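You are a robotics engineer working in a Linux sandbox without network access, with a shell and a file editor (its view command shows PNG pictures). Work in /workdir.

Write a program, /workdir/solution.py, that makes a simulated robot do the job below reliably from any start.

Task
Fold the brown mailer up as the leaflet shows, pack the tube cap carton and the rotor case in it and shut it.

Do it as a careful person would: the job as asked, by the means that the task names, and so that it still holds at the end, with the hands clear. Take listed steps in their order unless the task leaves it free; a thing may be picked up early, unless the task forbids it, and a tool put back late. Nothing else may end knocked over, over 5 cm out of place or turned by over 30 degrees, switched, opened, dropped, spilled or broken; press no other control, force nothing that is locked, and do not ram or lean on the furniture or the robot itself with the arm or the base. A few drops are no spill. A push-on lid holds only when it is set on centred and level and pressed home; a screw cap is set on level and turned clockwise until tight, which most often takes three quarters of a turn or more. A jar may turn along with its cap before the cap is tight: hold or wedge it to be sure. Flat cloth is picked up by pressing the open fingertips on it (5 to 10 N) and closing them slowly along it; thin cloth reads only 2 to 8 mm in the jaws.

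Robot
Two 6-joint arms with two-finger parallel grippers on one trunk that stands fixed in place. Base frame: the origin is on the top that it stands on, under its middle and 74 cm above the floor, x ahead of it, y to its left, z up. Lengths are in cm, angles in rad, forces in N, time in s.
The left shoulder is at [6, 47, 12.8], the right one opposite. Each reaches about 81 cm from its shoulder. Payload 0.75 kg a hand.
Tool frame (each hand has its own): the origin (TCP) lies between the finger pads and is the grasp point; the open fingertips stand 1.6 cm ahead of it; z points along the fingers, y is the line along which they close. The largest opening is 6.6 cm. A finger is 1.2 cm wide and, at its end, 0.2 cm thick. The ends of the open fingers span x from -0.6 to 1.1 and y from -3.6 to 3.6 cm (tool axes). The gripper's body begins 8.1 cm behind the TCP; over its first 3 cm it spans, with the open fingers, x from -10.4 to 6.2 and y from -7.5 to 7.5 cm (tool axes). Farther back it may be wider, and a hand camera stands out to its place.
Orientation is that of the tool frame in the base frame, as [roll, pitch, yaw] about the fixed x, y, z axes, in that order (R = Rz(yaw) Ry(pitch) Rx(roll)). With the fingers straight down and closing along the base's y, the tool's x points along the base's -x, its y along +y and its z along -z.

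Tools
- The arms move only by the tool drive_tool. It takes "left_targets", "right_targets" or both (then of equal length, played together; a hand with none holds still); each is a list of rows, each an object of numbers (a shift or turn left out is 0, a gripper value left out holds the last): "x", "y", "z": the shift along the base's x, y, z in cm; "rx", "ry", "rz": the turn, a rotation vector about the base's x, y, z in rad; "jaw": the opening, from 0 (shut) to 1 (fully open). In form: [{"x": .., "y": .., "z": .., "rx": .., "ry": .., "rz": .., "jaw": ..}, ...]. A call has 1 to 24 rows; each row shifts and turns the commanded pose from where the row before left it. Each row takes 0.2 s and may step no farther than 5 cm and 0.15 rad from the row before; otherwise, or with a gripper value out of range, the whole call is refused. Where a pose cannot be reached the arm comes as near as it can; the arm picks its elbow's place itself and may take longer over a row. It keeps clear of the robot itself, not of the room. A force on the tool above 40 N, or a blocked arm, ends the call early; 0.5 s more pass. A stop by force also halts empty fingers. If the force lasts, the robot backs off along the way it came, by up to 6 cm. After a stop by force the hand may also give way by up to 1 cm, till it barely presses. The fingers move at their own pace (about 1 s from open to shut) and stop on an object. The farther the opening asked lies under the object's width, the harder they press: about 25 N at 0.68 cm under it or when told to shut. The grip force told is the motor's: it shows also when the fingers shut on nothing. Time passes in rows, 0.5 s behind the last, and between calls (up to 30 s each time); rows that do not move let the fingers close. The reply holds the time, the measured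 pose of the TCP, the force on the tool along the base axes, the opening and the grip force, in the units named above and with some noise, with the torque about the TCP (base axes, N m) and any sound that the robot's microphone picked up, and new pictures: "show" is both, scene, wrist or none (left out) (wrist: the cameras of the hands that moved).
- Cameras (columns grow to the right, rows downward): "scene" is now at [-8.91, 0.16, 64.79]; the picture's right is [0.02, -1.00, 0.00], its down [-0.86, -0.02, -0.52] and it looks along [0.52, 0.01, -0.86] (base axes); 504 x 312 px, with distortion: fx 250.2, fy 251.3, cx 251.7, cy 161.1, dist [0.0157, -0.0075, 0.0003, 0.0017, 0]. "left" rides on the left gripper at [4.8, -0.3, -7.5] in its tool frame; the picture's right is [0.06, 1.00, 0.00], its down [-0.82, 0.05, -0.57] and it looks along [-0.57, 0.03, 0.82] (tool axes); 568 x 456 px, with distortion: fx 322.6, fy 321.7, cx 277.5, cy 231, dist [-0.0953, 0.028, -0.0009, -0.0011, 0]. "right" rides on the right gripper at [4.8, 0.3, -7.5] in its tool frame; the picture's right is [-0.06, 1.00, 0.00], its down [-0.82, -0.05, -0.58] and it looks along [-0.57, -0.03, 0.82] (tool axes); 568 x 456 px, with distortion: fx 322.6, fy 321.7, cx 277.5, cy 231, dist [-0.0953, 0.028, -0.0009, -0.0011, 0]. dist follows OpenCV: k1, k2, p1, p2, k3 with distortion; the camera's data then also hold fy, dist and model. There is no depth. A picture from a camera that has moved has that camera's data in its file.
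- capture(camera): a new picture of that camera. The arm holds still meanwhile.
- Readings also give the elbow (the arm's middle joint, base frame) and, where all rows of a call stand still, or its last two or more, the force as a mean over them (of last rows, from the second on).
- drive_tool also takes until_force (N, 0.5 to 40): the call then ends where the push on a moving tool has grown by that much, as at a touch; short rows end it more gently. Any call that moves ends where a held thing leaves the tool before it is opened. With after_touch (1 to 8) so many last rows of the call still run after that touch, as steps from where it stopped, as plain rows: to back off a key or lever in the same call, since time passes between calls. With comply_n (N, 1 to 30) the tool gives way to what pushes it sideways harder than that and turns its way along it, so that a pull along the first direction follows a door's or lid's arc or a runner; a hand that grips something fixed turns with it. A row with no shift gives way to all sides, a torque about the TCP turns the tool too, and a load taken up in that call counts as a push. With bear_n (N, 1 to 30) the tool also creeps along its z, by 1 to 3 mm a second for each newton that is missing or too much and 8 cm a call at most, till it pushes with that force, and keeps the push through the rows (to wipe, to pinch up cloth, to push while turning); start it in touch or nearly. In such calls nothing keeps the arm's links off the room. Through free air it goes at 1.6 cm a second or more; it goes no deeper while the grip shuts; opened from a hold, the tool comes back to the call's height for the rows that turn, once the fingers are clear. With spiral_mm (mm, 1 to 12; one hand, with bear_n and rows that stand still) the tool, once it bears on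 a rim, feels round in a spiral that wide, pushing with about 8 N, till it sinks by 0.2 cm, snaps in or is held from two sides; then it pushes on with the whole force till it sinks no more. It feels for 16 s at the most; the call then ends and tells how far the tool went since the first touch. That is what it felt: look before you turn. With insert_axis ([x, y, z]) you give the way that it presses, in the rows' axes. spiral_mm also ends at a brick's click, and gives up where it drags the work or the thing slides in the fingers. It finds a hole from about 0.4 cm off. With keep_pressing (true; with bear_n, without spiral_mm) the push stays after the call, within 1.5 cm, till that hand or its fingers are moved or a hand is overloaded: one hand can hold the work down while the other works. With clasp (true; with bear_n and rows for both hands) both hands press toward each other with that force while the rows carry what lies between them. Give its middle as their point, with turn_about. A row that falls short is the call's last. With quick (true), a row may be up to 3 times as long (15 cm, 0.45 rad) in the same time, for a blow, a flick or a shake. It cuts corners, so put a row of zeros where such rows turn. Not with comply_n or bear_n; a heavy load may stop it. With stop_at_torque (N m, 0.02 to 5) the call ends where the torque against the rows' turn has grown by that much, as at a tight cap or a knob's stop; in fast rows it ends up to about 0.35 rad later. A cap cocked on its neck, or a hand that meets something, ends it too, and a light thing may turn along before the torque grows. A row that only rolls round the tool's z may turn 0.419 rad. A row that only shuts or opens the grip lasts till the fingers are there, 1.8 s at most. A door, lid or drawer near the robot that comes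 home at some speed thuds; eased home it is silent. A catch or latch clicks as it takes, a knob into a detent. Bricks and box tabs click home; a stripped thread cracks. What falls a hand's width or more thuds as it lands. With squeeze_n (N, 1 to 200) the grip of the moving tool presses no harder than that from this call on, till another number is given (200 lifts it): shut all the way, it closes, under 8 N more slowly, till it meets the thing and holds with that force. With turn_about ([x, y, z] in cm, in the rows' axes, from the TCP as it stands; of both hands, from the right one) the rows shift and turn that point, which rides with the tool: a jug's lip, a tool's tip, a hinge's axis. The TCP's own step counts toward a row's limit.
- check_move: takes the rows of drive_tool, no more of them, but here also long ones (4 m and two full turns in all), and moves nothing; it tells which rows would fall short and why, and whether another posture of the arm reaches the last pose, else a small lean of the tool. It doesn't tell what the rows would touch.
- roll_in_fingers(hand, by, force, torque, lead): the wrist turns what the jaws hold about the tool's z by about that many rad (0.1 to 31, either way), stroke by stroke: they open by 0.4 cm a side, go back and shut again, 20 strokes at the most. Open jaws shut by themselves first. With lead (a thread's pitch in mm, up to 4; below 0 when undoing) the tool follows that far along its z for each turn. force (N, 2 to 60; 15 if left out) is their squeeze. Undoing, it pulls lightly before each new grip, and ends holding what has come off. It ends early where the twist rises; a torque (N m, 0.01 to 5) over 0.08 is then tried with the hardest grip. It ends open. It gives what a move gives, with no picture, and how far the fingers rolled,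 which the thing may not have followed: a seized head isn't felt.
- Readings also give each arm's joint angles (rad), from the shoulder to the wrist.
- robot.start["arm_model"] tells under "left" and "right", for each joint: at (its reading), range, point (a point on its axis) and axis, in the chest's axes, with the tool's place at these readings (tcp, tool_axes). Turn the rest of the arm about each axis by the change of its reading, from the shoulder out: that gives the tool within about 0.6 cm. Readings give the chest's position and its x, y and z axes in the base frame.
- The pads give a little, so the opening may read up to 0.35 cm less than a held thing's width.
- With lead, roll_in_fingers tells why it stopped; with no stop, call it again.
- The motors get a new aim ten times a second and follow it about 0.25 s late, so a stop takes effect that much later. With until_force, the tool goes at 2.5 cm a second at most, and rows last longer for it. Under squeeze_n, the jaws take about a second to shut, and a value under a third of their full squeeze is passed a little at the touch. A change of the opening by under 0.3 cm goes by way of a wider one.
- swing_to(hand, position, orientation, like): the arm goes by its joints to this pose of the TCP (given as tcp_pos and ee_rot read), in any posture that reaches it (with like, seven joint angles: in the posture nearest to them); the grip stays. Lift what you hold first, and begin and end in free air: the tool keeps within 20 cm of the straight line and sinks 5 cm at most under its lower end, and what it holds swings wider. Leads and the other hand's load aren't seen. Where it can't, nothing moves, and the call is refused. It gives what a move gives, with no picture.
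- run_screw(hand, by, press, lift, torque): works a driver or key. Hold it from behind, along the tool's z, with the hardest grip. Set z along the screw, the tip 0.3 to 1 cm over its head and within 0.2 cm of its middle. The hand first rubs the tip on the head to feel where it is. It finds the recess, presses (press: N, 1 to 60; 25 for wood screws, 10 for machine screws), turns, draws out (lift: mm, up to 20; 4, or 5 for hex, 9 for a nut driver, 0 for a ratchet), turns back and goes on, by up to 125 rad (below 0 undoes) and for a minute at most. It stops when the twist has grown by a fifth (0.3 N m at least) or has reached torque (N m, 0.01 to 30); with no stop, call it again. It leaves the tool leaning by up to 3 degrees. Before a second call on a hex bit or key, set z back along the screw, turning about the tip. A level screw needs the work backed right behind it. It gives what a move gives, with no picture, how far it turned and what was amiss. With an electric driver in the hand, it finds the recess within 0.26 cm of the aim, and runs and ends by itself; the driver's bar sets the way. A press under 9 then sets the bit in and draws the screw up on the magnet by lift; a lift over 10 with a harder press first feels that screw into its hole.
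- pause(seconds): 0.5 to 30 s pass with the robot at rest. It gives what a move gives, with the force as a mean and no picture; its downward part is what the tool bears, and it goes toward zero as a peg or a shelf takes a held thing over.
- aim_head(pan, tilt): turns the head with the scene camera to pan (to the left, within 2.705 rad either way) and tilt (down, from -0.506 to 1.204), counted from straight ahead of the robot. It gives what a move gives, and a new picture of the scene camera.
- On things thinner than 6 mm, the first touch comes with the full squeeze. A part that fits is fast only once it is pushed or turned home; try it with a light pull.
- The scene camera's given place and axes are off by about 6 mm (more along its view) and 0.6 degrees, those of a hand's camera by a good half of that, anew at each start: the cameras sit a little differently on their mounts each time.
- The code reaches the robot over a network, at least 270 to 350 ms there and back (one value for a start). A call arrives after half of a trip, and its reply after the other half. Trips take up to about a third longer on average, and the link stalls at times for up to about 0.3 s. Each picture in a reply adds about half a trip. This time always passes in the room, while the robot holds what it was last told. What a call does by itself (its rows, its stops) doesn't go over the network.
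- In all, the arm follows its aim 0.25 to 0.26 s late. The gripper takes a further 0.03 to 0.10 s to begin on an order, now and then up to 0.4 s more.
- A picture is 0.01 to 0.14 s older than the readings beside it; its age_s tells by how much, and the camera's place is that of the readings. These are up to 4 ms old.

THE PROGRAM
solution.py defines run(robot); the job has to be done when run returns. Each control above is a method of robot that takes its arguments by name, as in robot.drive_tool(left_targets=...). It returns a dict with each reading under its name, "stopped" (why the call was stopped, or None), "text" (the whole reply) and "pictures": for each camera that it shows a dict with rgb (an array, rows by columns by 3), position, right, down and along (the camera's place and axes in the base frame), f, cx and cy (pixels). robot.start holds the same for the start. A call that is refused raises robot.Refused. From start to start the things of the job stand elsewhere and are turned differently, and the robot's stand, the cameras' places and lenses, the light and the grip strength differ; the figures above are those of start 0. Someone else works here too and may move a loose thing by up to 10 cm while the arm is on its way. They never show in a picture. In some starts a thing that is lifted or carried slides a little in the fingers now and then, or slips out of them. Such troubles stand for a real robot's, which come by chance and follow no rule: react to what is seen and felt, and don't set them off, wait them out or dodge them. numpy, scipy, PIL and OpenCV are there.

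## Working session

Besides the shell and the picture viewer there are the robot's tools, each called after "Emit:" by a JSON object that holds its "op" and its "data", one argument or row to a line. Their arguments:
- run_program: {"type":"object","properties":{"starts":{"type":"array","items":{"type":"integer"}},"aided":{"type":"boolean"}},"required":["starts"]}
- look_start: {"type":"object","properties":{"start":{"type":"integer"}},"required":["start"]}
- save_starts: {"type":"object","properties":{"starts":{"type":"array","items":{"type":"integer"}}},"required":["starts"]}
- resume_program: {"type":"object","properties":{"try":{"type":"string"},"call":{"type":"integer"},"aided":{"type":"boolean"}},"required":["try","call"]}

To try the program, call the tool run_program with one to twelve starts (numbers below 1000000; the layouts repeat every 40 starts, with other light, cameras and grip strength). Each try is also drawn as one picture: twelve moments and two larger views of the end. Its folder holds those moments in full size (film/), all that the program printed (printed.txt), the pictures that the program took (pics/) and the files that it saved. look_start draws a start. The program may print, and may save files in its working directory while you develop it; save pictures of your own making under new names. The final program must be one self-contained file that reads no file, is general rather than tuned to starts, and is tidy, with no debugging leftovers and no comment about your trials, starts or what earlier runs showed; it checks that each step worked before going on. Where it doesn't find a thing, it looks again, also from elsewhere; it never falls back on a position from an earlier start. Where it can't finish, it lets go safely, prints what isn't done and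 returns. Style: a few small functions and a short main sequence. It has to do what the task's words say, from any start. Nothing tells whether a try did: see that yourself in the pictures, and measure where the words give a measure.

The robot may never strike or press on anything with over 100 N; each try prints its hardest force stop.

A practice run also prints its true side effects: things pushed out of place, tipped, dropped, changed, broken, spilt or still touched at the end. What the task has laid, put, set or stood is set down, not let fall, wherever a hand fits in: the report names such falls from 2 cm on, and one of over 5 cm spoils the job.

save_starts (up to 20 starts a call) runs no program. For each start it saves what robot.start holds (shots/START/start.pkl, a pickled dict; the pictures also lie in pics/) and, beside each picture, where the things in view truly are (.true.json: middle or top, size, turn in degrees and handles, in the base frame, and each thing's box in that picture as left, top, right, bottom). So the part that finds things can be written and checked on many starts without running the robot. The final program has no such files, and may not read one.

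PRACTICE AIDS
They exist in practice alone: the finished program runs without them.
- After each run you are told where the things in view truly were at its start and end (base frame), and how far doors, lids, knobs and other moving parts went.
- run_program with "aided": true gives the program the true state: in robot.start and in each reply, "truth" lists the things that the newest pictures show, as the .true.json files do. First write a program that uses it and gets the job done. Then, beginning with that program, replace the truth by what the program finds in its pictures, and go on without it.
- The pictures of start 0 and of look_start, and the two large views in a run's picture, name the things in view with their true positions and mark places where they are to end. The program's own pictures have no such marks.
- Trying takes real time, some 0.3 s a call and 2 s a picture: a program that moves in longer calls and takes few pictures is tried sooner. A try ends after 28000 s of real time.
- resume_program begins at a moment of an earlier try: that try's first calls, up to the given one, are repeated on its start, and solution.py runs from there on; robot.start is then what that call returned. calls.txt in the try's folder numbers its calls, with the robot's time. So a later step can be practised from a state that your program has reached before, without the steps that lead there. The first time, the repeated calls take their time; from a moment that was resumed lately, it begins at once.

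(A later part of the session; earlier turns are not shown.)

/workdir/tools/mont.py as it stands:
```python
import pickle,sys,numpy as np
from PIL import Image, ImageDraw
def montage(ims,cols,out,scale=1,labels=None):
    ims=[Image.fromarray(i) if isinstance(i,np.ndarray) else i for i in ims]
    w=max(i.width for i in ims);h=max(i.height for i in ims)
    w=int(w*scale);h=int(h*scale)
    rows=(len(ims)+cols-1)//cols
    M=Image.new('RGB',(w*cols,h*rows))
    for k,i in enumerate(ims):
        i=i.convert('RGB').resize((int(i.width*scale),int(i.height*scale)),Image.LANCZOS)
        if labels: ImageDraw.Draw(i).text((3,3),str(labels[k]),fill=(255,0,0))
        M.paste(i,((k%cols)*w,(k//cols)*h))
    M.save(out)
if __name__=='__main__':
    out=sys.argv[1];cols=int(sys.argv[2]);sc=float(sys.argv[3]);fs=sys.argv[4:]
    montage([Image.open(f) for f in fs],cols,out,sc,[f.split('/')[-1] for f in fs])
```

```bash
cd /workdir; cat tools/base4.py
```

```text
import numpy as np, pickle, time, re
from scipy.spatial.transform import Rotation as Rot
np.set_printoptions(precision=2,suppress=True,linewidth=200)
LOG=open('log.txt','w')
def log(*a): print(*a,file=LOG,flush=True)
U,V,Z=np.eye(3)
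def unit(v):
    v=np.array(v,float); return v/np.linalg.norm(v)
def frame(z,y=None,x=None):
    z=unit(z)
    x=unit(np.cross(y,z)) if y is not None else unit(x-z*(x@z))
    return np.column_stack([x,np.cross(z,x),z])
DOWN=frame([0,0,-1],y=[0,1,0])
def rot(ax,deg): return Rot.from_rotvec(unit(ax)*np.radians(deg)).as_matrix()
def rv(R): return Rot.from_matrix(R).as_rotvec()
def lean(lu,lv,y): return frame([-np.tan(np.radians(lu)),-np.tan(np.radians(lv)),-1],y=y)
def cs(a): return np.cos(np.radians(a)),np.sin(np.radians(a))
def extra(r):
    return ' | '.join(l for l in r['text'].split('\n') if not re.match(r'(t:|left_|right_|chest|head pan|left joints|right joints|stops so far)',l))
def tr(r,n=0):
    T={t['name'].replace('brown mailer','').strip() or 'base':t for t in r['truth']}
    m=T.get('base')
    s=f"base {m['centre']} yaw {m['yaw']} tilt {m['tilt']} " if m else ''
    log(f'  TRUTH#{n}',s,' '.join(''.join(w[0] for w in k.split())+f"={t['now']:.0f}" for k,t in sorted(T.items()) if 'now' in t and abs(t['now'])>0.5))
    return T
def mailer(r):
    m=[t for t in r['truth'] if t['name']=='brown mailer'][0]
    R=rot([0,0,1],m['yaw']-90); c=np.array(m['centre'])*[1,1,0]
    return c,R
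SIDE={'left':-1,'right':1}
LIMITS=np.array([[-3.05,3.05],[-1.81,1.22],[0.035,3.1],[-3.05,3.05],[-1.83,2.19],[-3.05,3.05]])
TOOL=np.array([[0,0,1],[0,1,0],[-1,0,0.]])
HAND=19.97
def rx(a): c,s=np.cos(a),np.sin(a); return np.array([[1,0,0],[0,c,-s],[0,s,c]])
def ry(a): c,s=np.cos(a),np.sin(a); return np.array([[c,0,s],[0,1,0],[-s,0,c]])
def rz(a): c,s=np.cos(a),np.sin(a); return np.array([[c,-s,0],[s,c,0],[0,0,1]])
def chain(h,q):
    s=SIDE[h]; S=np.array([6,-47*s,12.8])
    A=rz(s*q[0]); B=A@ry(q[1]); E=S+B@[6,0,30]; C=B@ry(q[2]-np.pi/2); W=E+C@[30,0,0]
    D=C@rx(s*q[3]); F=D@ry(q[4]); G=F@rx(s*q[5]); P=W+F@[HAND,0,0]
    return P,G@TOOL,np.array([S,S,E,W,W,W]),np.array([[0,0,s],A[:,1],A[:,1],s*C[:,0],D[:,1],s*F[:,0]])
def fk(h,q): return chain(h,q)[:2]
def jac(h,q,p=None):
    P,R,pts,ax=chain(h,q)
    return np.vstack([np.cross(ax,(P if p is None else p)-pts).T,ax.T])
def iks(h,p,R):
    s=SIDE[h]; w=np.array(p)-HAND*R[:,2]-[6,-47*s,12.8]
    r=np.hypot(w[0],w[1]); d=np.linalg.norm(w); L=np.hypot(6,30)
    if d>L+30-0.3: return []
    el=np.arctan2(w[2],r); a=np.arccos((L*L+d*d-900)/(2*L*d)); b=np.arccos((900+d*d-L*L)/(60*d))
    q2=np.pi/2-el-a-np.arctan2(6,30); q3=np.pi/2-q2-(el-b); az=np.arctan2(w[1],w[0])
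    M=(rz(az)@ry(q2+q3-np.pi/2)).T@R@TOOL.T
    out=[]
    for k in (1,-1):
        q5=k*np.arccos(np.clip(M[0,0],-1,1))
        q=np.array([s*az,q2,q3,s*np.arctan2(k*M[1,0],-k*M[2,0]),q5,s*np.arctan2(k*M[0,1],k*M[0,2])])
        if np.all(q>=LIMITS[:,0]) and np.all(q<=LIMITS[:,1]): out.append(q)
    return out
def ik(h,p,R,near):
    c=iks(h,p,R)
    return min(c,key=lambda q:np.abs(q-near).sum()+20*(q[4]*near[4]<0)*(abs(near[4])>.3)) if c else None
def joints(r,h): return np.delete(np.array(r[h+'_joint angles'],float),2)
KP=np.array([215,265,227,30,37,30.])
STICK=np.array([1.67,3.45,7.8,2.49,3.11,2.71])/1000
def gravity(h,q):
    P,R,pts,ax=chain(h,q);W=pts[3]
    def t(p): return -np.cross(ax,p-pts)[:,2]/100
    return 6.63*t(pts[2])*[1,1,0,0,0,0]+12*t(W)*[1,1,1,0,0,0]+t(W+91*R[:,2]-7.85*R[:,0])-t(W)
def lead(h,q,way):
    g=gravity(h,q)
    return (-g*[0,2.66,2.44,7.56,2.52,0]+way*abs(g)*[0,1.45,0,0,0,0])/1000+way*STICK
def jtip(h,q,tip):
    p,R=fk(h,q);return jac(h,q,p+R@tip)[:3]
DQ37={'left':np.radians([0.63,0.74,-0.48,-2.33,0.12,1.02]),'right':np.radians([0.85,0.48,-0.06,-2.71,-0.32,0.26])}
TIP=np.array([0,0,1.6])
class Bot:
    def __init__(s,robot,dq):
        s.r=robot; s.last=robot.start; s.n=0; s.dq=dq; s.c=np.zeros(3); s.M=np.eye(3)
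        s.dirty=set();s.A={};s.cmd={};s.q={};s.way={h:np.zeros(6) for h in SIDE};s.F={h:np.zeros(3) for h in SIDE};s.tip={h:TIP for h in SIDE};s.w={h:6.6 for h in SIDE}
    def read(s,h):
        return np.array(s.last[h+'_tcp_pos'],float),Rot.from_euler('xyz',s.last[h+'_ee_rot']).as_matrix()
    def qnow(s,h):
        q=joints(s.last,h);p,R=s.read(h)
        for i in range(2):
            P,Q=fk(h,q);J=jac(h,q)*np.array([1,1,1,20,20,20])[:,None]
            q=q+np.linalg.solve(J.T@J+np.eye(6),J.T@np.r_[p-P,20*rv(R@Q.T)])
        return q+s.dq[h]
    def at(s,h,q=None):
        p,R=fk(h,s.q[h] if q is None else q);return s.M.T@(p+R@s.tip[h]-s.c),s.M.T@R
    def now(s,h): return s.at(h,s.qnow(h))[0]
    def felt(s,h):
        q=s.qnow(h);J=jtip(h,q,s.tip[h]).T/100/(KP*STICK)[:,None]
        return s.M.T@np.linalg.lstsq(J,(s.q[h]-q)/STICK,rcond=None)[0]+s.F[h]
    def swing(s,h,p,R,near=np.array([1,0,1.5,0,1,0])):
        q=ik(h,p,R,near)
        P,Q=fk(h,q-s.dq[h])
        s.last=s.r.swing_to(hand=h,position=list(map(float,P)),orientation=list(map(float,Rot.from_matrix(Q).as_euler('xyz'))),like=list(map(float,np.insert(q,2,0))))
        s.cmd[h]=(P,Q);s.q[h]=q
    def solve(s,h,p,R,near):
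        R=s.M@R;return ik(h,s.c+s.M@p-R@s.tip[h],R,near)
    def path(s,h,pts,R=None,F=None,step=1.):
        pts=np.array(pts,float).reshape(-1,3);q=s.q[h];p0,R0=s.at(h);F0=s.F[h];out=[]
        Rs=np.broadcast_to(R0 if R is None else R,(len(pts),3,3));Fs=np.broadcast_to(np.zeros(3) if F is None else F,pts.shape)
        for p,R,F in zip(pts,Rs,Fs):
            w=rv(R@R0.T);n=1+int(max(np.linalg.norm(p-p0)/step,np.linalg.norm(w)/.1,np.linalg.norm(F-F0)/5))
            for k in np.arange(1,n+1)/n:
                q1=s.solve(h,p0+(p-p0)*k,Rot.from_rotvec(w*k).as_matrix()@R0,q)
                if q1 is None or abs(q1-q).max()>0.8: raise RuntimeError(f'unreachable {h} {p} {q} {q1}')
                q=q1;out.append((q,F0+(F-F0)*k))
            p0,R0,F0=p,R,F
        return out
    def mv(s,h,pts,R=None,F=None,step=1.,**kw): return s.play({h:s.path(h,pts,R,F,step)},**kw)
    def jv(s,h,p,R,tip=TIP,near=None,**kw):
        if h in s.dirty: s.dirty.remove(h);s.swing(h,*fk(h,s.qnow(h)),s.q[h])
        s.tip[h]=np.array(tip,float);q0=s.q[h];q=s.solve(h,np.array(p,float),R,q0 if near is None else near)
        if q is None: raise RuntimeError(f'unreachable {h} {p}')
        n=30;F=[fk(h,q0+(q-q0)*k/n) for k in range(n+1)]
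        n=1+int(n*max(max(np.linalg.norm(b[0]-a[0])/3.2,np.linalg.norm(rv(b[1]@a[1].T))/.11) for a,b in zip(F,F[1:])))
        return s.play({h:[(q0+(q-q0)*k/n,np.zeros(3)) for k in range(1,n+1)]},**kw)
    def play(s,paths,w=None,tail=1,show=None,again=2,**kw):
        n=max(len(v) for v in paths.values())+tail;rows={};states={};full={};ws={}
        for h,qs in paths.items():
            qs=full[h]=list(qs)+[qs[-1]]*(n-len(qs));q0=s.q[h];way=s.way[h];p0,R0=s.cmd[h];rows[h]=[];states[h]=[]
            for q,F in qs:
                way=np.clip(way+(q-q0)/0.002,-1,1);q0=q
                p,R=fk(h,q-s.dq[h]+lead(h,q,way)+jtip(h,q,s.tip[h]).T@s.M@F/100/KP);d=p-p0;t=rv(R@R0.T)
                k=min(1,4.95/(np.linalg.norm(d)+1e-9),0.149/(np.linalg.norm(t)+1e-9))
                p0,R0=p0+k*d,Rot.from_rotvec(k*t).as_matrix()@R0
                rows[h].append(dict(zip(('x','y','z','rx','ry','rz'),map(float,k*np.r_[d,t]))));states[h].append((q,F,way,(p0,R0)))
            if w is not None and h==next(iter(paths)):
                ws=np.interp(np.arange(n),np.linspace(0,max(n-tail-1,1),np.size(w)),np.ravel(w));s.w[h]=ws[-1]
                for r,x in zip(rows[h],ws): r['jaw']=float(np.clip(x/6.6,0,1))
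        msg='';done=0
        for i in range(0,n,24):
            if show and i+24>=n: kw['show']=show
            s.last=s.r.drive_tool(**{h+'_targets':rows[h][i:i+24] for h in rows},**kw)
            msg+=extra(s.last)
            if s.last['stopped'] or 'short' in msg:
                done=i+int(re.search(r'row (\d+)',msg)[1])
                for h in SIDE:
                    q=s.qnow(h);s.dirty.add(h);s.cmd[h]=fk(h,q-s.dq[h]+lead(h,q,np.zeros(6)))
                    if h in paths: s.q[h]=q;s.way[h]=np.zeros(6);s.F[h]=np.zeros(3)
                break
            for h in paths: s.q[h],s.F[h],s.way[h],s.cmd[h]=states[h][min(i+24,n)-1]
        for h in paths:
            p=s.at(h,paths[h][-1][0])[0]
            log(f"{s.last['t']:.0f} {h[0]} to",p,'err',s.now(h)-p,'push',s.felt(h).round(1),'F',round(np.linalg.norm(s.last[h+'_contact_force'])),'w',s.last[h+'_grip_width'],msg[:200])
        if s.last.get('pictures'): s.keep(s.last)
        s.save()
        if s.last['stopped'] and 'left the tool' in s.last['stopped'] and again:
            kw.pop('show',None);k=min(max(done-1,0),n-2);rest={h:P[k:] for h,P in full.items()}
            rest.update({h:[(s.q[h],s.F[h])] for h in SIDE if h not in paths})
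            return s.play(rest,w=None if w is None else ws[k:],tail=1,show=show,again=again-1,**kw)
        if s.last['stopped'] or 'short' in msg: s.snap();raise SystemExit
        return s.last
    def jaw(s,h,w,n=5,**kw): return s.play({h:[(s.q[h],s.F[h])]},w=w,tail=n,**kw)
    def save(s):
        pickle.dump((s.last['t'],{k:v for k,v in vars(s).items() if k not in ('r','last','T')}),open('state.pkl','ab'))
    def keep(s,r):
        s.n+=1
        pickle.dump((r,{h:s.qnow(h) for h in SIDE}),open(f'snap{s.n:02d}.pkl','wb'))
        if 'truth' in r: s.T=tr(r,s.n)
    def snap(s,cam='scene'):
        r=s.r.capture(camera=cam); s.keep(r)
        return r
    def up(s,h,dz=8,d=(0,0,0),**kw):
        p=s.at(h)[0];return s.mv(h,[p,p+[0,0,dz]+np.array(d)],step=2.5,**kw)
    def touch(s,h,p,F=4):
        s.mv(h,[np.array(p)+Z*1.2],step=2.5,tail=0);s.mv(h,p,F=-F*Z,step=.4)
        return s.now(h)
    def hold(s,h,p,R,w,F=18):
        tip=TIP+[min((-.6,.6),key=lambda x:R[2,0]*x),0,0]
        s.jv(h,np.array(p)+9*Z,R,tip,w=w);p=s.touch(h,p);s.mv(h,p,F=-F*Z)
def begin(robot,dq=DQ37):
    b=Bot(robot,dq)
    if 'STATE' in globals():
        import base64;vars(b).update(pickle.loads(base64.b64decode(STATE)));b.T={};return b
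    r=robot.start if any(t['name']=='brown mailer' for t in robot.start.get('truth',[])) else robot.capture(camera='scene')
    b.swing('left',[25,30,20],DOWN);b.swing('right',[25,-30,20],DOWN)
    b.c,b.M=mailer(r)
    return b
def low(R,w):
    return min((np.array([x,y,1.6]) for x in (-.6,.6) for y in (-w/2,w/2)),key=lambda t:(R@t)[2]+1e-3*t[0])
OTHER={'left':'right','right':'left'}
def push(b,h,pts,F,R=None,step=.5,press=25,**kw):
    P=b.path(h,pts,R,F,step);o=OTHER[h]
    return b.play({h:P,o:[(b.q[o],np.array([-f[0],-f[1],-press])) for q,f in P]},**kw)
def clamp(b,h,e,n,amax=60,N=12,P=22,flip=1,w=6.6,show=None,gap=.3):
    """e: edge point, n: outward normal. inner finger presses, outer finger lifts the edge"""
    ax=np.cross(n,Z);R0=frame(-Z,y=-n*flip);tip=np.array([0,flip*w/2,1.6])
    Rk=lambda a:rot(ax,a)@R0
    p=e-n*(w-gap)+.3*Z
    b.jv(h,p+5*Z,Rk(-4),tip,w=w)
    b.mv(h,p+Z,step=2,tail=0);b.mv(h,p,F=-6*Z,step=.4,show=show);p=b.now(h)
    b.mv(h,p,Rk(-3),F=-P*Z,tail=0)
    b.jaw(h,0,squeeze_n=N,show=show)
    p=p+n*.0;b.tip[h]=np.array([0,flip*b.last[h+'_grip_width']/2,1.6]);p=b.at(h)[0]*Z+b.now(h)*[1,1,0]
    a0=-3
    for a in range(10,amax+1,10):
        A=np.linspace(a0,a,4)[1:];a0=a
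        b.mv(h,[p]*3,[Rk(k) for k in A],F=-P*Z,show=show)
        if b.last[h+'_grip_width']<4: break
    b.mv(h,[p,p-1.5*b.at(h)[1][:,2]+Z],w=[5.6,5.8,6.6],squeeze_n=200,show=show)

def turn(b,h,c,ax,deg,F=None,n=None,**kw):
    p,R=b.at(h);n=n or 1+int(abs(deg)/6);Q=[rot(ax,deg*k/n) for k in range(1,n+1)]
    return b.mv(h,[c+q@(p-c) for q in Q],[q@R for q in Q],F=F,step=2,**kw)
# articulated mailer + hand model (box coords)
def _poly(*p): return np.array(p,float)
def _panels():
    P={'base':(None,None,None,_poly((5.16,8.33),(-5.16,8.33),(-5.16,-8.33),(5.16,-8.33))),
       'front':('base',(5.16,0),(1,0),_poly((5.16,8),(11,8),(11,1.05),(10.1,.5),(10.1,-.5),(11,-1.05),(11,-8),(5.16,-8))),
       'back':('base',(-5.16,0),(-1,0),_poly((-5.16,8),(-11.02,8),(-11.02,-8),(-5.16,-8))),
       'lid':('back',(-11.02,0),(-1,0),_poly((-11.02,7.35),(-20.98,7.35),(-20.98,-7.35),(-11.02,-7.35))),
       'flap':('lid',(-20.98,0),(-1,0),_poly((-20.98,6.9),(-24.6,6.85),(-25.8,6.2),(-26.3,5),(-26.3,-5),(-25.8,-6.2),(-24.6,-6.85),(-20.98,-6.9)))}
    for n,s in (('L',1),('R',-1)):
        ear=_poly((5.35,8),(10.8,8),(10.65,10.2),(9.2,12.7),(5.7,12.7),(5.35,12.35))
        P['fear'+n]=('front',(0,8*s),(0,s),ear*[1,s]);P['bear'+n]=('back',(0,8*s),(0,s),ear*[-1,s])
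        P['outer'+n]=('base',(0,8.33*s),(0,s),_poly((5.2,8.33),(5.2,14.23),(-5.2,14.23),(-5.2,8.33))*[1,s])
        P['top'+n]=('outer'+n,(0,14.23*s),(0,s),_poly((4.85,14.23),(4.85,14.92),(-4.85,14.92),(-4.85,14.23))*[1,s])
        P['inner'+n]=('top'+n,(0,14.92*s),(0,s),_poly((4.85,14.92),(4.55,20.5),(-4.55,20.5),(-4.85,14.92))*[1,s])
        P['wing'+n]=('lid',(0,7.2*s),(0,s),_poly((-11.3,7.2),(-11.9,9),(-12.9,10.3),(-14.2,11.3),(-15.7,12.1),(-18.6,12.1),(-20.4,7.2))*[1,s])
    return P
PANELS=_panels()
def place(name,A):
    """rotation and shift that carry the flat panel (mid-plane z=.15) to its place at the fold angles A"""
    parent,o,n,_=PANELS[name]
    if parent is None: return np.eye(3),np.zeros(3)
    R,t=place(parent,A);Q=rot([n[1],-n[0],0],A.get(name,0));o=np.array([*o,.15])
    return R@Q,t+R@(o-Q@o)
def on(name,A,u,v,z=0):
    R,t=place(name,A);return R@[u,v,.15+z]+t
def hand_points(w):
    g=lambda x,y,z,n:np.stack(np.meshgrid(*[np.linspace(a,b,k) for (a,b),k in zip((x,y,z),n)]),-1).reshape(-1,3)
    f=np.array([(x*(.6+.29*d),s*(w/2+y*(.2+.36*d)),1.6-d) for d in np.arange(0,7.7,.5) for x in (-1,0,1) for y in (0,1) for s in (-1,1)])
    body=np.vstack([g((-3,3),(-7.5,7.5),(-11.1,-8.1),(5,11,3)),g((3,6.2),(-2.2,2.2),(-10.5,-7.5),(3,4,3)),g((-12,-3),(-2.5,2.5),(-15,-10),(7,4,4)),g((-3,3),(-3,3),(-22,-11),(3,3,6))])
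    return f,body
def panel_dist(name,A,X):
    R,t=place(name,A);L=(X-t)@R;poly=PANELS[name][3];a=poly;d=np.roll(poly,-1,0)-a
    r=L[:,None,:2]-a;k=np.clip((r*d).sum(-1)/(d*d).sum(-1),0,1);e=np.linalg.norm(r-k[...,None]*d,axis=-1).min(1)
    ins=(((a[:,1]>L[:,1,None])!=(a[:,1]+d[:,1]>L[:,1,None]))&(r[...,0]<d[:,0]*r[...,1]/(d[:,1]+1e-12))).sum(1)%2==1
    return np.hypot(np.where(ins,0,e),L[:,2]-.15)-.15
NAMES={'front wall':'front','back wall':'back','lid':'lid','tuck flap':'flap'}
for _k,_s in (('right','L'),('left','R')):
    NAMES.update({f'{_k} front ear':'fear'+_s,f'{_k} back ear':'bear'+_s,f'{_k} outer wall':'outer'+_s,f'{_k} wall top':'top'+_s,f'{_k} inner wall':'inner'+_s,f'{_k} lid wing':'wing'+_s})
def tr(r,n=0):
    T={t['name'].replace('brown mailer','').strip() or 'base':t for t in r['truth']}
    m=T.get('base');s=f"{m['centre']} y{m['yaw']:.0f} t{m['tilt']} " if m else ''
    log(f'   #{n}',s,' '.join(f"{NAMES.get(k,k)}={t['now']:.0f}" for k,t in sorted(T.items()) if 'now' in t and abs(t['now'])>1.5))
    return T
def sync(b,cam=None):
    """take the mailer's pose and fold angles from the truth of the newest picture"""
< truncated lines 253-301 >
...eros(6)
def grab(b,h,H,a0,L,ah=50,flip=1,side=0,depth=2.3,show=None,clear=.45):
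    """take a panel that stands at a0 between the jaws, which come in at ah"""
    E=H.pt(a0,L,-.15)-clear*H.normal(ah)
    d=min(depth,(E[2]-.15-.2*cs(ah)[0]-.6*abs(cs(side)[1])*cs(ah)[1])/cs(ah)[1]);psi=ah-a0
    gap=d*np.tan(np.radians(psi))+.3;w=gap+2*clear+.3;depth=d/cs(psi)[0]
    R=H.hand(ah,flip,side);p=E-d*H.along(ah)+w/2*H.normal(ah)
    b.jv(h,p-4*R[:,2],R,w=w);b.mv(h,p,show=show)
    mid=lambda a:H.pt(a,L-depth)-H.normal(ah)*depth*cs(ah-a)[1]/2
    b.mv(h,mid(a0),w=gap,tail=2)
    b.mv(h,[mid(a) for a in np.linspace(a0,ah,6)[1:]],w=[gap,0],F=-2*Z,tail=3,show=show,squeeze_n=200)
    log('* depth',depth)
    return L-depth
def shift(b,d,hands,**kw):
    """move these hands, and the blank with them, by d (base frame)"""
    d=np.array(d,float);e=b.M.T@d;n=1+int(np.linalg.norm(d)/.8);P={}
    for h in hands:
        p,R=b.at(h);F=b.F[h]+.35*max(0,-b.F[h][2])*unit(e);q=b.q[h];P[h]=[]
        for k in range(1,n+1): q=b.solve(h,p+e*k/n,R,q);P[h].append((q,F if k<n else b.F[h]))
    b.play(P,**kw);b.c=b.c+d
def pinch_pose(name,A,u,v,z,flip):
    """hand on the panel's point (u,v) of the flat blank, fingers along z in the flat blank's plane"""
    Q,t=place(name,A);return Q@[u,v,.15]+t,Q@frame(z,y=flip*Z)
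def ear(b,h,name,ln,flip,peak=148,show='wrist'):
    s=1 if name[-1]=='L' else -1;sg=1 if name[0]=='f' else -1
    p,R=pinch_pose(name,{**b.A,name:0},sg*8.2,10.8*s,[-sg*cs(ln)[0],-s*cs(ln)[1],0],flip)
    b.jv(h,p-5*R[:,2]+3*Z+s*3*V,R,w=3.2);b.mv(h,[p-4*R[:,2],p],step=1.5);b.jaw(h,0,show=show);b.A[name]=0
    carry(b,h,name,ramp(20,**{name:(0,peak)}),show=show)
    carry(b,h,name,ramp(10,**{name:(peak,.58*(peak-14))}))
    leave(b,h,w=2.5,d=5,show=show);b.up(h,6,d=[0,6*s,0])
def side_up(b,h,s,show='wrist'):
    k='L' if s>0 else 'R';H=Hinge([0,14.92*s,.15],s*V)
    a0=b.A['inner'+k];b.A.update({'inner'+k:50,'top'+k:0,'outer'+k:0})
    grab(b,h,Hinge([2,14.92*s,.15],s*V),a0,5.58,50,flip=-s,side=15*s,show=show)
    O=Hinge([0,8.33*s,.15],s*V)
    for e in ({'outer':(0,45),'inner':(50,30),'top':(0,0)},{'outer':(45,91),'inner':(30,25),'top':(0,5)}):
        As=ramp(8,**{n+k:v for n,v in e.items()});carry(b,h,'inner'+k,As,F=[2*O.normal(A['outer'+k]) for A in As],show=show)
    carry(b,h,'inner'+k,ramp(8,**{'outer'+k:(91,46),'inner'+k:(25,20),'top'+k:(5,0)}))
    leave(b,h,w=3,d=4,show=show)
def roll_over(b,h,s,show='wrist',r=3.8):
    k='L' if s>0 else 'R'
    def pose(o,be,ln,w):
        A={'outer'+k:o,'top'+k:be/2,'inner'+k:be/2};R=lean(0,ln*s,V)
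        p=on('inner'+k,A,0,s*(14.92+r),-.15);b.A.update(A)
        return p+R[:,1]*s*(w/2+(.2 if o+be<160 else 0)),R
    p,R=pose(46,20,25,6.6);b.jv(h,p+s*3*V+2*Z,R,w=6.6);b.mv(h,p+s*1.2*V)
    for seg in (((46,20,25,6.6),(90,35,20,6.6)),((90,35,20,6.6),(91,90,20,6.6)),((91,90,20,6.6),(91,120,20,4.6)),((91,120,20,4.6),(91,150,0,3)),((91,150,0,3),(90,180,0,1))):
        S=np.linspace(*seg,7)[1:];P=[pose(*x) for x in S]
        b.mv(h,[x[0] for x in P],[x[1] for x in P],w=[seg[0][3],seg[1][3]],step=2,show=show)
    b.jaw(h,0,show=show);log('*',extra(b.last)[:200])
    b.jaw(h,3,show=show);b.up(h,8,show=show)
def roll_over(b,h,s,show='wrist'):
    k='L' if s>0 else 'R'
    def pose(o,t,i,r,ln,w):
        A={'outer'+k:o,'top'+k:t,'inner'+k:i};R=lean(0,ln*s,V)
        p=on('inner'+k,A,0,s*(14.92+r),-.15);b.A.update(A)
        return p+R[:,1]*s*(w/2+(.2 if o+t+i<160 else 0)),R
    W=[(46,0,20,4.2,25,6.6),(90,6,30,4.2,20,6.6),(91,18,66,4.2,20,6.6),(91,18,104,4.3,20,4.8),(90,18,126,4.7,15,3.4),(90,37,123,5.2,10,2.4)]
    p,R=pose(*W[0]);b.jv(h,p+s*3*V+2*Z,R,w=6.6);b.mv(h,p+s*1.2*V)
    for seg in zip(W,W[1:]):
        S=np.linspace(*seg,7)[1:];P=[pose(*x) for x in S]
        b.mv(h,[x[0] for x in P],[x[1] for x in P],w=[seg[0][5],seg[1][5]],step=2,show=show if seg[1][2]>100 else None,F=-4*Z*(seg[1][2]>100))
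def side_up(b,h,s,show='wrist',u=1.5,over=.55,top=85):
    k='L' if s>0 else 'R';O=Hinge([0,8.33*s,.15],s*V)
    def fold(n,F,**e):
        As=ramp(n,**{a+k:v for a,v in e.items()});carry(b,h,'inner'+k,As,F=[F*O.normal(A['outer'+k]) for A in As],show=show)
    a0=b.A['inner'+k];b.A.update({'inner'+k:46,'top'+k:0,'outer'+k:0})
    r=grab(b,h,Hinge([u,14.92*s,.15],s*V),a0,5.58,46,flip=-s,side=10*s)
    fold(12,2,outer=(0,45,90),inner=(46,20,5))
    b.jaw(h,1.0,n=2);b.A['inner'+k]=0
    p=on('top'+k,b.A,u,s*(14.92-over));R=O.hand(90,-s,10*s)
    b.mv(h,p-s*.3*V,R,F=-s*2*V,step=.7);b.mv(h,p,w=0,tail=3,show=show)
    fold(6,-2,outer=(90,65),top=(0,top/2));fold(6,-4,outer=(65,40),top=(top/2,top))
    fold(6,0,outer=(40,45),top=(top,.58*(top-14)))
    leave(b,h,w=3,d=8,show=show)
def roll_over(b,h,s,W,show='wrist'):
    k='L' if s>0 else 'R'
    def pose(o,t,i,r,ln,w):
        A={'outer'+k:o,'top'+k:t,'inner'+k:i};R=lean(0,ln*s,V)
        p=on('inner'+k,A,0,s*(14.92+r),-.15);b.A.update(A)
        return p+R[:,1]*s*(w/2+(.2 if o+t+i<160 else 0)),R
    p,R=pose(*W[0]);b.jv(h,p+s*2*V+4*Z,R,w=W[0][5]);b.mv(h,p+s*1.2*V)
    for seg in zip(W,W[1:]):
        S=np.linspace(*seg,7)[1:];P=[pose(*x) for x in S]
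        b.mv(h,[x[0] for x in P],[x[1] for x in P],w=[seg[0][5],seg[1][5]],step=2,show=show)
def roll_over(b,h,s,W,show='wrist',u=0):
    k='L' if s>0 else 'R'
    def pose(o,t,i,r,ln):
        A={'outer'+k:o,'top'+k:t,'inner'+k:i};R=lean(0,ln*s,V);y=R[:,1]*s
        p=on('inner'+k,A,u,s*(14.92+r),-.15);b.A.update(A);O=Hinge([0,8.33*s,.15],s*V)
        w=min(6.6,(O.pt(o,0,-.15)-p)@O.normal(o)/(y@O.normal(o))) if o>60 else 6.6
        return p+y*w/2,R,w
    p,R,w=pose(*W[0]);b.jv(h,p+s*2*V+4*Z,R,w=w);b.mv(h,p+s*1.2*V)
    for seg in zip(W,W[1:]):
        S=np.linspace(*seg,7)[1:];P=[pose(*x) for x in S]
        b.mv(h,[x[0] for x in P],[x[1] for x in P],w=[x[2] for x in P],step=2,show=show)
def roll_over(b,h,s,W,show='wrist',u=0):
    k='L' if s>0 else 'R'
    def pose(o,t,i,r,ln,g):
        A={'outer'+k:o,'top'+k:t,'inner'+k:i};R=lean(0,ln*s,V);y=R[:,1]*s
        p=on('inner'+k,A,u,s*(14.92+r),-.15);b.A.update(A);O=Hinge([0,8.33*s,.15],s*V)
        w=min(6.6,(O.pt(o,0,-.15)-p)@O.normal(o)/(y@O.normal(o))+g) if o>60 else 6.6
        return p+y*w/2,R,w
    p,R,w=pose(*W[0]);b.jv(h,p+s*2*V+4*Z,R,w=w);b.mv(h,p+s*1.2*V)
    for seg in zip(W,W[1:]):
        S=np.linspace(*seg,7)[1:];P=[pose(*x) for x in S]
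        b.mv(h,[x[0] for x in P],[x[1] for x in P],w=[x[2] for x in P],step=2,show=show)
def brace(b,h,s,d=4.0,ln=12,F=12,show=None,fr=92,bk=92):
    k='L' if s>0 else 'R';r=5.6-(d-2.2)*.624;R=lean(0,ln*s,s*U)
    def pose(A):
        f,g=on('fear'+k,A,5.16+r,s*(8+d)),on('bear'+k,A,-5.16-r,s*(8+d))
        return (f+g)/2,f[0]-g[0]-.2
    p,w=pose(b.A);b.jv(h,p+5*Z,R,w=w);b.mv(h,p+.8*Z,step=2,tail=0);b.mv(h,p,F=-4*Z,step=.3,show=show)
    As=ramp(8,front=(b.A["front"],fr),back=(b.A["back"],bk));P=[pose({**b.A,**A}) for A in As]
    b.mv(h,[x[0] for x in P],F=[-f*Z for f in np.linspace(5,F,8)],w=[w]+[x[1] for x in P],show=show);b.A.update(front=90,back=90)
def brace_pose(s,A,d=4.0):
    k='L' if s>0 else 'R';r=5.6-(d-2.2)*.624
    f,g=on('fear'+k,A,5.16+r,s*(8+d)),on('bear'+k,A,-5.16-r,s*(8+d))
    return (f+g)/2,f[0]-g[0]-.2
def brace(b,h,s,ln=15,show=None):
    p,w=brace_pose(s,b.A);b.jv(h,p+5*Z,lean(0,ln*s,s*U),w=w);b.mv(h,p+.8*Z,step=2,tail=0);b.mv(h,p,F=-4*Z,step=.3,show=show)
def upright(b,h,s,F=10,fr=92,bk=90,show=None):
    As=ramp(8,front=(b.A['front'],fr),back=(b.A['back'],bk));P=[brace_pose(s,{**b.A,**A}) for A in As]
    b.mv(h,[x[0] for x in P],F=[-f*Z for f in np.linspace(5,F,8)],w=[b.w[h]]+[x[1] for x in P],show=show);b.A.update(front=90,back=90)
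def roll_over(b,h,s,W,show='wrist',u=0,first=True):
    k='L' if s>0 else 'R'
    def pose(o,t,i,r,ln,g):
        A={'outer'+k:o,'top'+k:t,'inner'+k:i};R=lean(0,ln*s,V);y=R[:,1]*s
        p=on('inner'+k,A,u,s*(14.92+r),-.15);b.A.update(A);O=Hinge([0,8.33*s,.15],s*V)
        w=min(6.6,(O.pt(o,0,-.15)-p)@O.normal(o)/(y@O.normal(o))+g) if o>60 else 6.6
        return p+y*w/2,R,w
    if first: p,R,w=pose(*W[0]);b.jv(h,p+s*2*V+4*Z,R,w=w);b.mv(h,p+s*1.2*V)
    for seg in zip(W,W[1:]):
        S=np.linspace(*seg,7)[1:];P=[pose(*x) for x in S]
        b.mv(h,[x[0] for x in P],[x[1] for x in P],w=[x[2] for x in P],step=2,show=show)
def ear(b,h,name,ln,flip,peak=148,show='wrist',a0=0,cycles=3):
    s=1 if name[-1]=='L' else -1;sg=1 if name[0]=='f' else -1
    p,R=pinch_pose(name,{**b.A,name:a0},sg*8.2,10.8*s,[-sg*cs(ln)[0],-s*cs(ln)[1],0],flip)
    b.jv(h,p-5*R[:,2]+3*Z+s*3*V*(a0==0),R,w=3.2);b.mv(h,[p-4*R[:,2],p],step=1.5);b.jaw(h,0);b.A[name]=a0
    carry(b,h,name,ramp(18,**{name:(a0,peak)}),show=show)
    for i in range(cycles-1): carry(b,h,name,ramp(18,**{name:(peak,80,peak)}),show=show)
    carry(b,h,name,ramp(8,**{name:(peak,88)}))
    leave(b,h,w=2.5,d=5,show=show);b.up(h,6,d=[0,6*s,0])
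def ridge(b,h,s,F=12,ln=30,w=6):
    R=lean(0,ln*s,s*U);b.hold(h,[0,7.9*s,6.2],R,w,F)
def side_up(b,h,s,show="wrist",u=2,side=0):
    k='L' if s>0 else 'R';O=Hinge([0,8.33*s,.15],s*V)
    def fold(n,F,**e):
        As=ramp(n,**{a+k:v for a,v in e.items()});carry(b,h,'inner'+k,As,F=[F*O.normal(A['outer'+k]) for A in As],show=show)
    a0=b.A['inner'+k];b.A.update({'inner'+k:50,'top'+k:0,'outer'+k:0})
    grab(b,h,Hinge([u,14.92*s,.15],s*V),a0,5.58,50,flip=-s,side=side*s)
    fold(8,2,outer=(0,45),inner=(50,30));fold(8,2,outer=(45,90),inner=(30,20),top=(0,0));fold(8,0,outer=(90,46),inner=(20,20))
    leave(b,h,w=3,d=4,show=show)
def break_top(b,h,s,show='wrist',u=1,over=.45,top=105,low=12):
    k='L' if s>0 else 'R';O=Hinge([u,8.33*s,.15],s*V);o=b.A['outer'+k]
    def fold(n,F,**e):
        As=ramp(n,**{a+k:v for a,v in e.items()});carry(b,h,'inner'+k,As,F=[F*O.normal(A['outer'+k]) for A in As],show=show)
    R=O.hand(o,-s);r=5.9+.69-over
    b.mv(h,O.pt(o,13,1.1),R,w=4.6,step=2);b.mv(h,O.pt(o,r,1.1),show=show)
    b.mv(h,[O.pt(o,r,.6),O.pt(o,r)],w=[4.6,2.5,0],step=.2,tail=4,show=show);b.A.update({'inner'+k:0,'top'+k:0})
    fold(6,-1,outer=(o,(o+low)/2),top=(0,top/2));fold(6,-2,outer=((o+low)/2,low),top=(top/2,top))
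    fold(8,0,outer=(low,45),top=(top,.58*(top-14)))
    leave(b,h,w=4.6,d=7,show=show)
def hold_front(b,h,ln=35,F=8):
    s=-SIDE[h];p,R=pinch_pose('front',b.A,9.0,2.8*s,[-cs(ln)[0],-s*cs(ln)[1],0],-s)
    b.jv(h,p-6*R[:,2],R,w=3);b.mv(h,p,step=2);b.jaw(h,0,squeeze_n=200);b.mv(h,p,F=-F*Z)
def fold_flap(b,h,peak=135,cycles=1,flip=1,tilt=15,show='wrist'):
    s=-SIDE[h];p,R=pinch_pose('flap',b.A,-24.0,5.0*s,[cs(tilt)[1],-s*cs(tilt)[0],0],flip)
    go(b,h,p-12*R[:,2],R,-1);b.mv(h,p-9*R[:,2],w=5);b.mv(h,p,step=2,show=show);b.jaw(h,0,show=show);a0=b.A['flap'];rest=.6*(peak-14)
    carry(b,h,'flap',ramp(20,flap=(a0,peak)),show=show)
    for i in range(cycles-1): carry(b,h,'flap',ramp(18,flap=(peak,rest,peak)),show=show)
    carry(b,h,'flap',ramp(8,flap=(peak,rest)))
    leave(b,h,w=2.5,d=9,show=show)
def fold_wing(b,h,flip,peak=180,tilt=25,show='wrist',u=-15.5,r=4.0):
    s=-SIDE[h];Q,t=place('lid',b.A);H=Hinge([u,7.2*s,.15],s*V)
    def pose(a,back=0):
        yaw=np.interp(a,[0,110],[35,0]);d=-s*V*cs(yaw)[0]+Z*cs(yaw)[1];y=Z*cs(yaw)[0]+s*V*cs(yaw)[1]
        T=H.pt(a,r,-np.interp(a,[40,110],[.35,.15])-back);w=max(T[2]+np.interp(a,[80,130],[1,0]),0)
        return Q@(T-y*w/2)+t,Q@frame(d*cs(tilt)[0]+U*cs(tilt)[1],y=flip*y),w
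    p,R,w=pose(b.A.get('wing'+'RL'[s>0],0),1.5);b.jv(h,p-6*R[:,2],R,w=w);b.mv(h,p,step=2)
    for A in (np.linspace(10,60,7),np.linspace(67,120,8),np.linspace(127,min(peak,170),7)):
        P=[pose(a) for a in A];b.mv(h,[x[0] for x in P],[x[1] for x in P],w=[x[2] for x in P],step=2,show=show)
    if peak>170: b.jaw(h,0,show=show)
    P=[pose(a) for a in np.linspace(160,95,7)];b.mv(h,[x[0] for x in P],[x[1] for x in P],w=[x[2] for x in P],step=2)
    p,R=b.at(h);b.mv(h,p-7*R[:,2],step=2,show=show)
def ridge_tip(b,h,F=15,ln=48,u=0):
    s=-SIDE[h];z=np.array([0,-s*cs(ln)[1],-cs(ln)[0]]);R=frame(z,x=-U)
    b.jv(h,[u,13*s,13],R,w=0);p=b.touch(h,[u,8.15*s,6.2]);b.mv(h,p,F=-F*Z)
def straddle(b,h,W,show='wrist',v=0,side=15,flip=1,first=True):
    """rows: lid, flap, hand lean, extra gap"""
    s=-SIDE[h]
    def pose(l,f,ln,g):
        A={**b.A,'lid':l,'flap':f};R=lean(ln,side*s,flip*U);y=R[:,1]*flip;z=R[:,2]
        C=on('lid',A,-20.98,v,-.2);e=on('lid',A,-17.3,v,-.15)-C
        if e@y>0: e=z*3.7
        p=C+e;Q,t=place('flap',A);n=-Q[:,2];o=on('flap',A,-22,v,-.15)
        w=min(6.6,((o-p)@n)/max(y@n,.05)+g);b.A.update(lid=l,flap=f)
        return p+y*w/2,R,w
    if first: p,R,w=pose(*W[0]);b.jv(h,p-1.5*U-6*R[:,2],R,w=w);b.mv(h,p-1.5*U,step=2)
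    for seg in zip(W,W[1:]):
        P=[pose(*x) for x in np.linspace(*seg,8)[1:]];log('* w',[round(x[2],1) for x in P])
        b.mv(h,[x[0] for x in P],[x[1] for x in P],w=[x[2] for x in P],step=2,show=show)
def let_go(b,h,w=3,d=8,**kw):
    p,R=b.at(h,b.qnow(h));b.mv(h,p,R);leave(b,h,w,d,**kw)
def hold_front(b,h,ln=35,F=8):
    s=-SIDE[h];p,R=pinch_pose('front',b.A,9.0,2.8*s,[-cs(ln)[0],-s*cs(ln)[1],0],-s)
    b.jv(h,p-6*R[:,2],R,w=3);b.mv(h,p,step=2);b.jaw(h,0,squeeze_n=200);carry(b,h,'front',[{'front':91}],F=-F*Z)
def turn_wing(b,h,flip,peak=110,ln=45,show='wrist'):
    s=-SIDE[h];name='wing'+'RL'[s>0];a0=b.A[name];rest=.58*(peak-14)
    p,R=pinch_pose(name,b.A,-16.8,10.3*s,[cs(ln)[0],-s*cs(ln)[1],0],flip)
    b.jv(h,p-8*R[:,2],R,w=4);b.mv(h,p,step=2);b.jaw(h,0,show=show)
    carry(b,h,name,ramp(16,**{name:(a0,peak)}),show=show);carry(b,h,name,ramp(8,**{name:(peak,rest)}))
    leave(b,h,w=2.5,d=6,show=show)
def fold_wing(b,h,flip,peak=180,tilt=25,show='wrist',u=-15.5,r=3.8):
    s=-SIDE[h];Q,t=place('lid',b.A);H=Hinge([u,7.2*s,.15],s*V);name='wing'+'RL'[s>0]
    def pose(a,back=0):
        yaw=np.interp(a,[0,110],[35,0]);d=-s*V*cs(yaw)[0]+Z*cs(yaw)[1];y=Z*cs(yaw)[0]+s*V*cs(yaw)[1]
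        T=H.pt(a,r,-np.interp(a,[40,110],[.35,.15])-back);w=max(T[2]+np.interp(a,[80,130],[1,0]),0)
        return Q@(T-y*w/2)+t,Q@frame(d*cs(tilt)[0]+U*cs(tilt)[1],y=flip*y),w
    p,R,w=pose(b.A[name],1.5);b.jv(h,p-6*R[:,2],R,w=w);b.mv(h,p,step=2)
    for A in (np.linspace(b.A[name],120,10),np.linspace(127,min(peak,170),7)):
        P=[pose(a) for a in A];b.mv(h,[x[0] for x in P],[x[1] for x in P],w=[x[2] for x in P],step=2,show=show)
    P=[pose(a) for a in np.linspace(160,90,7)];b.mv(h,[x[0] for x in P],[x[1] for x in P],w=[x[2] for x in P],step=2)
    p,R=b.at(h);b.mv(h,p-7*R[:,2],step=2,show=show);b.A[name]=95
def lid_pose(b,h,l,off=0,at=7):
    s=-SIDE[h];k=np.interp(l,[-25,55],[0,1]);d=(1-k)*np.array([.57,-s*.76,-.3])+k*np.array([.3,-s*.5,-.8])
    return on('lid',{**b.A,'lid':l},-11.02-at,.5*s,-.35-off),frame(d,x=s*np.array([.8,s*.6,0]))
def push_lid(b,h,l1,show='wrist',F=None):
    P=[lid_pose(b,h,l) for l in np.linspace(b.A['lid'],l1,12)];b.A['lid']=l1
    b.mv(h,[x[0] for x in P],[x[1] for x in P],step=2,show=show,F=F)
def flap_pose(b,h,l,f,off=0,r=2.8):
    s=-SIDE[h];return on('flap',{**b.A,'lid':l,'flap':f},-20.98-r,1*s,-.3-off),frame([-.62,-s*.5,-.6],x=np.array([-.6,s*.8,0])*FB)
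```

```bash
cd /workdir; sed -n 250,305p tools/base4.py; echo -----; diff <(cat tools/base4.py) solution.py | cut -c1-300; cat tools/l.sh; cat tools/st.py
```

```text
    return T
def sync(b,cam=None):
    """take the mailer's pose and fold angles from the truth of the newest picture"""
    if cam: b.snap(cam)
    if DRY: return
    if 'base' in b.T: b.c,b.M=mailer({'truth':[b.T['base']]})
    b.A.update({NAMES[k]:t['now'] for k,t in b.T.items() if k in NAMES})
import sys
DRY='dry' in sys.argv[0] if sys.argv else False
class Hinge:
    def __init__(s,C,n,up=Z): s.C=np.array(C,float);s.n=np.array(n,float);s.up=np.array(up,float);s.ax=np.cross(s.n,s.up)
    def along(s,a): return s.n*cs(a)[0]+s.up*cs(a)[1]
    def normal(s,a): return s.along(a+90)
    def pt(s,a,r,off=0): return s.C+r*s.along(a)+off*s.normal(a)
    def hand(s,a,flip=1,side=0): return frame(-s.along(a)-np.tan(np.radians(side))*s.ax,y=flip*s.normal(a))
def grab(b,h,H,a0,L,ah=50,flip=1,side=0,depth=2.3,show=None):
    """take a panel that stands at a0 between the jaws, which come in at ah"""
    r=L-depth;psi=ah-a0;gap=lambda p:depth*cs(p)[1]
    mid=lambda a:H.pt(a,r)-H.normal(ah)*gap(ah-a)/2
    R=H.hand(ah,flip,side);w=gap(psi)+1.6
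    b.jv(h,mid(a0)-5*R[:,2],R,w=w);b.mv(h,mid(a0),show=show)
    b.jaw(h,gap(psi)+.3,n=1)
    A=np.linspace(a0,ah,6)[1:]
    b.mv(h,[mid(a) for a in A],w=[gap(psi)+.3,0],F=-2*Z,tail=3,show=show,squeeze_n=200)
def leave(b,h,w=3,d=6,**kw):
    b.jaw(h,w,n=2);p,R=b.at(h);b.mv(h,p-d*R[:,2],step=2,**kw)
def clamp(b,h,e,n,amax=40,N=18,P=20,flip=1,w=6.6,show=None,gap=.3,side=0):
    """e: edge point, n: outward normal. inner finger presses, outer finger lifts the edge"""
    ax=np.cross(n,Z);R0=frame(-Z-ax*np.tan(np.radians(side)),y=-n*flip);tip=np.array([0,flip*w/2,1.6])
    Rk=lambda a:rot(ax,a)@R0
    p=e-n*(w-gap)+.3*Z
    b.jv(h,p+5*Z,Rk(-4),tip,w=w)
    b.mv(h,p+Z,step=2,tail=0);b.mv(h,p,F=-6*Z,step=.4);p=b.now(h)
    b.mv(h,p,Rk(-3),F=-P*Z,tail=0)
    b.jaw(h,0,squeeze_n=N)
    w1=b.last[h+'_grip_width'];b.tip[h]=np.array([0,flip*w1/2,1.6]);p=b.at(h)[0]*Z+b.now(h)*[1,1,0]
    A=np.linspace(0,amax,14)
    b.mv(h,[p]*len(A),[Rk(k) for k in A],F=-P*Z,show=show)
    w1=min(6.6,b.last[h+'_grip_width']+.5)
    b.mv(h,[p+.3*Z,p-1.5*b.at(h)[1][:,2]+2*Z,p+7*Z],w=w1,step=2,squeeze_n=200,show=show)
def carry(b,h,name,As,F=None,**kw):
    """move the hand, which holds the panel, through these fold angles"""
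    p,R=b.at(h);Q,t=place(name,b.A);p,R=Q.T@(p-t),Q.T@R;P=[];Rs=[]
    for A in As:
        b.A.update(A);Q,t=place(name,b.A);P.append(Q@p+t);Rs.append(Q@R)
    return b.mv(h,P,Rs,F=F,step=2,**kw)
def ramp(n,**ends): return [{k:np.interp(i,np.linspace(0,n,len(v)),v) for k,v in ends.items()} for i in range(1,n+1)]
def press(b,h,p,lu,lv,y,F=12,w=6.6):
    z=unit([-np.tan(np.radians(lu)),-np.tan(np.radians(lv)),-1]);yy=np.cross(Z,z)
    b.hold(h,[*p,.3],frame(z,y=yy*np.sign(yy@y) if np.linalg.norm(yy)>.01 else y),w,F)
def go(b,h,p,R,wrist):
    b.tip[h]=TIP;b.dirty.discard(h);P=b.c+b.M@(np.array(p)-R@TIP);q=max(iks(h,P,b.M@R),key=lambda q:q[4]*wrist);log('* go',q);b.swing(h,P,b.M@R,q);b.way[h]=np.zeros(6)
def grab(b,h,H,a0,L,ah=50,flip=1,side=0,depth=2.3,show=None,clear=.45):
    """take a panel that stands at a0 between the jaws, which come in at ah"""
    E=H.pt(a0,L,-.15)-clear*H.normal(ah)
    d=min(depth,(E[2]-.15-.2*cs(ah)[0]-.6*abs(cs(side)[1])*cs(ah)[1])/cs(ah)[1]);psi=ah-a0
-----
532a533,545
> FB=1
> def run(robot):
>     b=begin(robot)
>     b.A.update(flap=65,wingL=98,lid=-25)
>     let_go(b,'right');b.jv('right',[3,-28,18],DOWN)
>     go(b,'left',[3,24,20],DOWN,1);sync(b,'scene')
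>     hold_front(b,'left')
>     turn_wing(b,'right',-1)
>     go(b,'right',[-8,-22,16],frame([0,1,-.4],y=U),-1)
>     fold_wing(b,'right',-1,peak=168)
>     let_go(b,'left');b.jv('left',[3,28,18],DOWN,show='scene');sync(b)
> 
> STATE=b'gASVHAcAAAAAAAB9lCiMAW6US0yMAmRxlH2UKIwEbGVmdJSMFm51bXB5Ll9jb3JlLm11bHRpYXJyYXmUjAxfcmVjb25zdHJ1Y3SUk5SMBW51bXB5lIwHbmRhcnJheZSTlEsAhZRDAWKUh5RSlChLAUsGhZRoCIwFZHR5cGWUk5SMAmY4lImIh5RSlChLA4wBPJROTk5K/////0r/////SwB0lGKJQzCKA7r/2ISGP89t1oloc4o/LKEHz0Mogb/t7OdJMtKkvyyhB89DKGE/Pxv4C8g6kj+UdJ
#!/bin/bash
# compact log: each truth line with the move before it
d=$(ls -d /workdir/runs/* | tail -1); echo $d; tail -3 $d/printed.txt 2>/dev/null | cut -c1-250
python3 - $d <<'P'
import sys,re,os
L=[l.rstrip() for l in open(sys.argv[1]+'/log.txt')];out=[];prev={}
for i,l in enumerate(L):
    if l.startswith('   #'):
        t=l.split();keep=[]
        for x in t:
            if '=' in x:
                k,v=x.split('=')
                if prev.get(k)==v: continue
                prev[k]=v
            keep.append(x)
        m=L[i-1] if i and not L[i-1].startswith('   #') else ''
        m=re.sub(r'-?\d+\.\d+',lambda x:f'{float(x[0]):.1f}',re.sub(r' +',' ',re.sub(r' to \[.*?\]','',m))).replace('[ ','[').replace(' ]',']')
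        out.append(m[:150]+' '+' '.join(keep).replace(', 0.2]',']'))
    elif 'stop' in l or 'short' in l or l.startswith('*'): out.append(l[:260])
print('\n'.join(out[-int(os.environ.get('N',45)):]))
P
if [ -n "$1" ]; then cd $d/pics; python3 /workdir/tools/mont.py /workdir/v/a.png ${2:-4} ${3:-0.7} $(ls $1 | grep -v ^000 | tail -${K:-16}); fi
"""st.py RUN TIME: append the saved Bot state at the call nearest that time to solution.py; prints the call number"""
import sys,pickle,glob,base64
d=glob.glob(f'/workdir/runs/{sys.argv[1]}_*')[0];t=float(sys.argv[2]);f=open(d+'/state.pkl','rb');S=[]
try:
    while 1: S.append(pickle.load(f))
except EOFError: pass
ts,st=min(S,key=lambda s:abs(s[0]-t))
c=min((l.split() for l in open(d+'/calls.txt') if l[0].isdigit()),key=lambda l:abs(float(l[1])-ts))
open('/workdir/solution.py','a').write(f'\nSTATE={base64.b64encode(pickle.dumps(st))!r}\n');print(d.split('/')[-1],'t',ts,'call',c)
```

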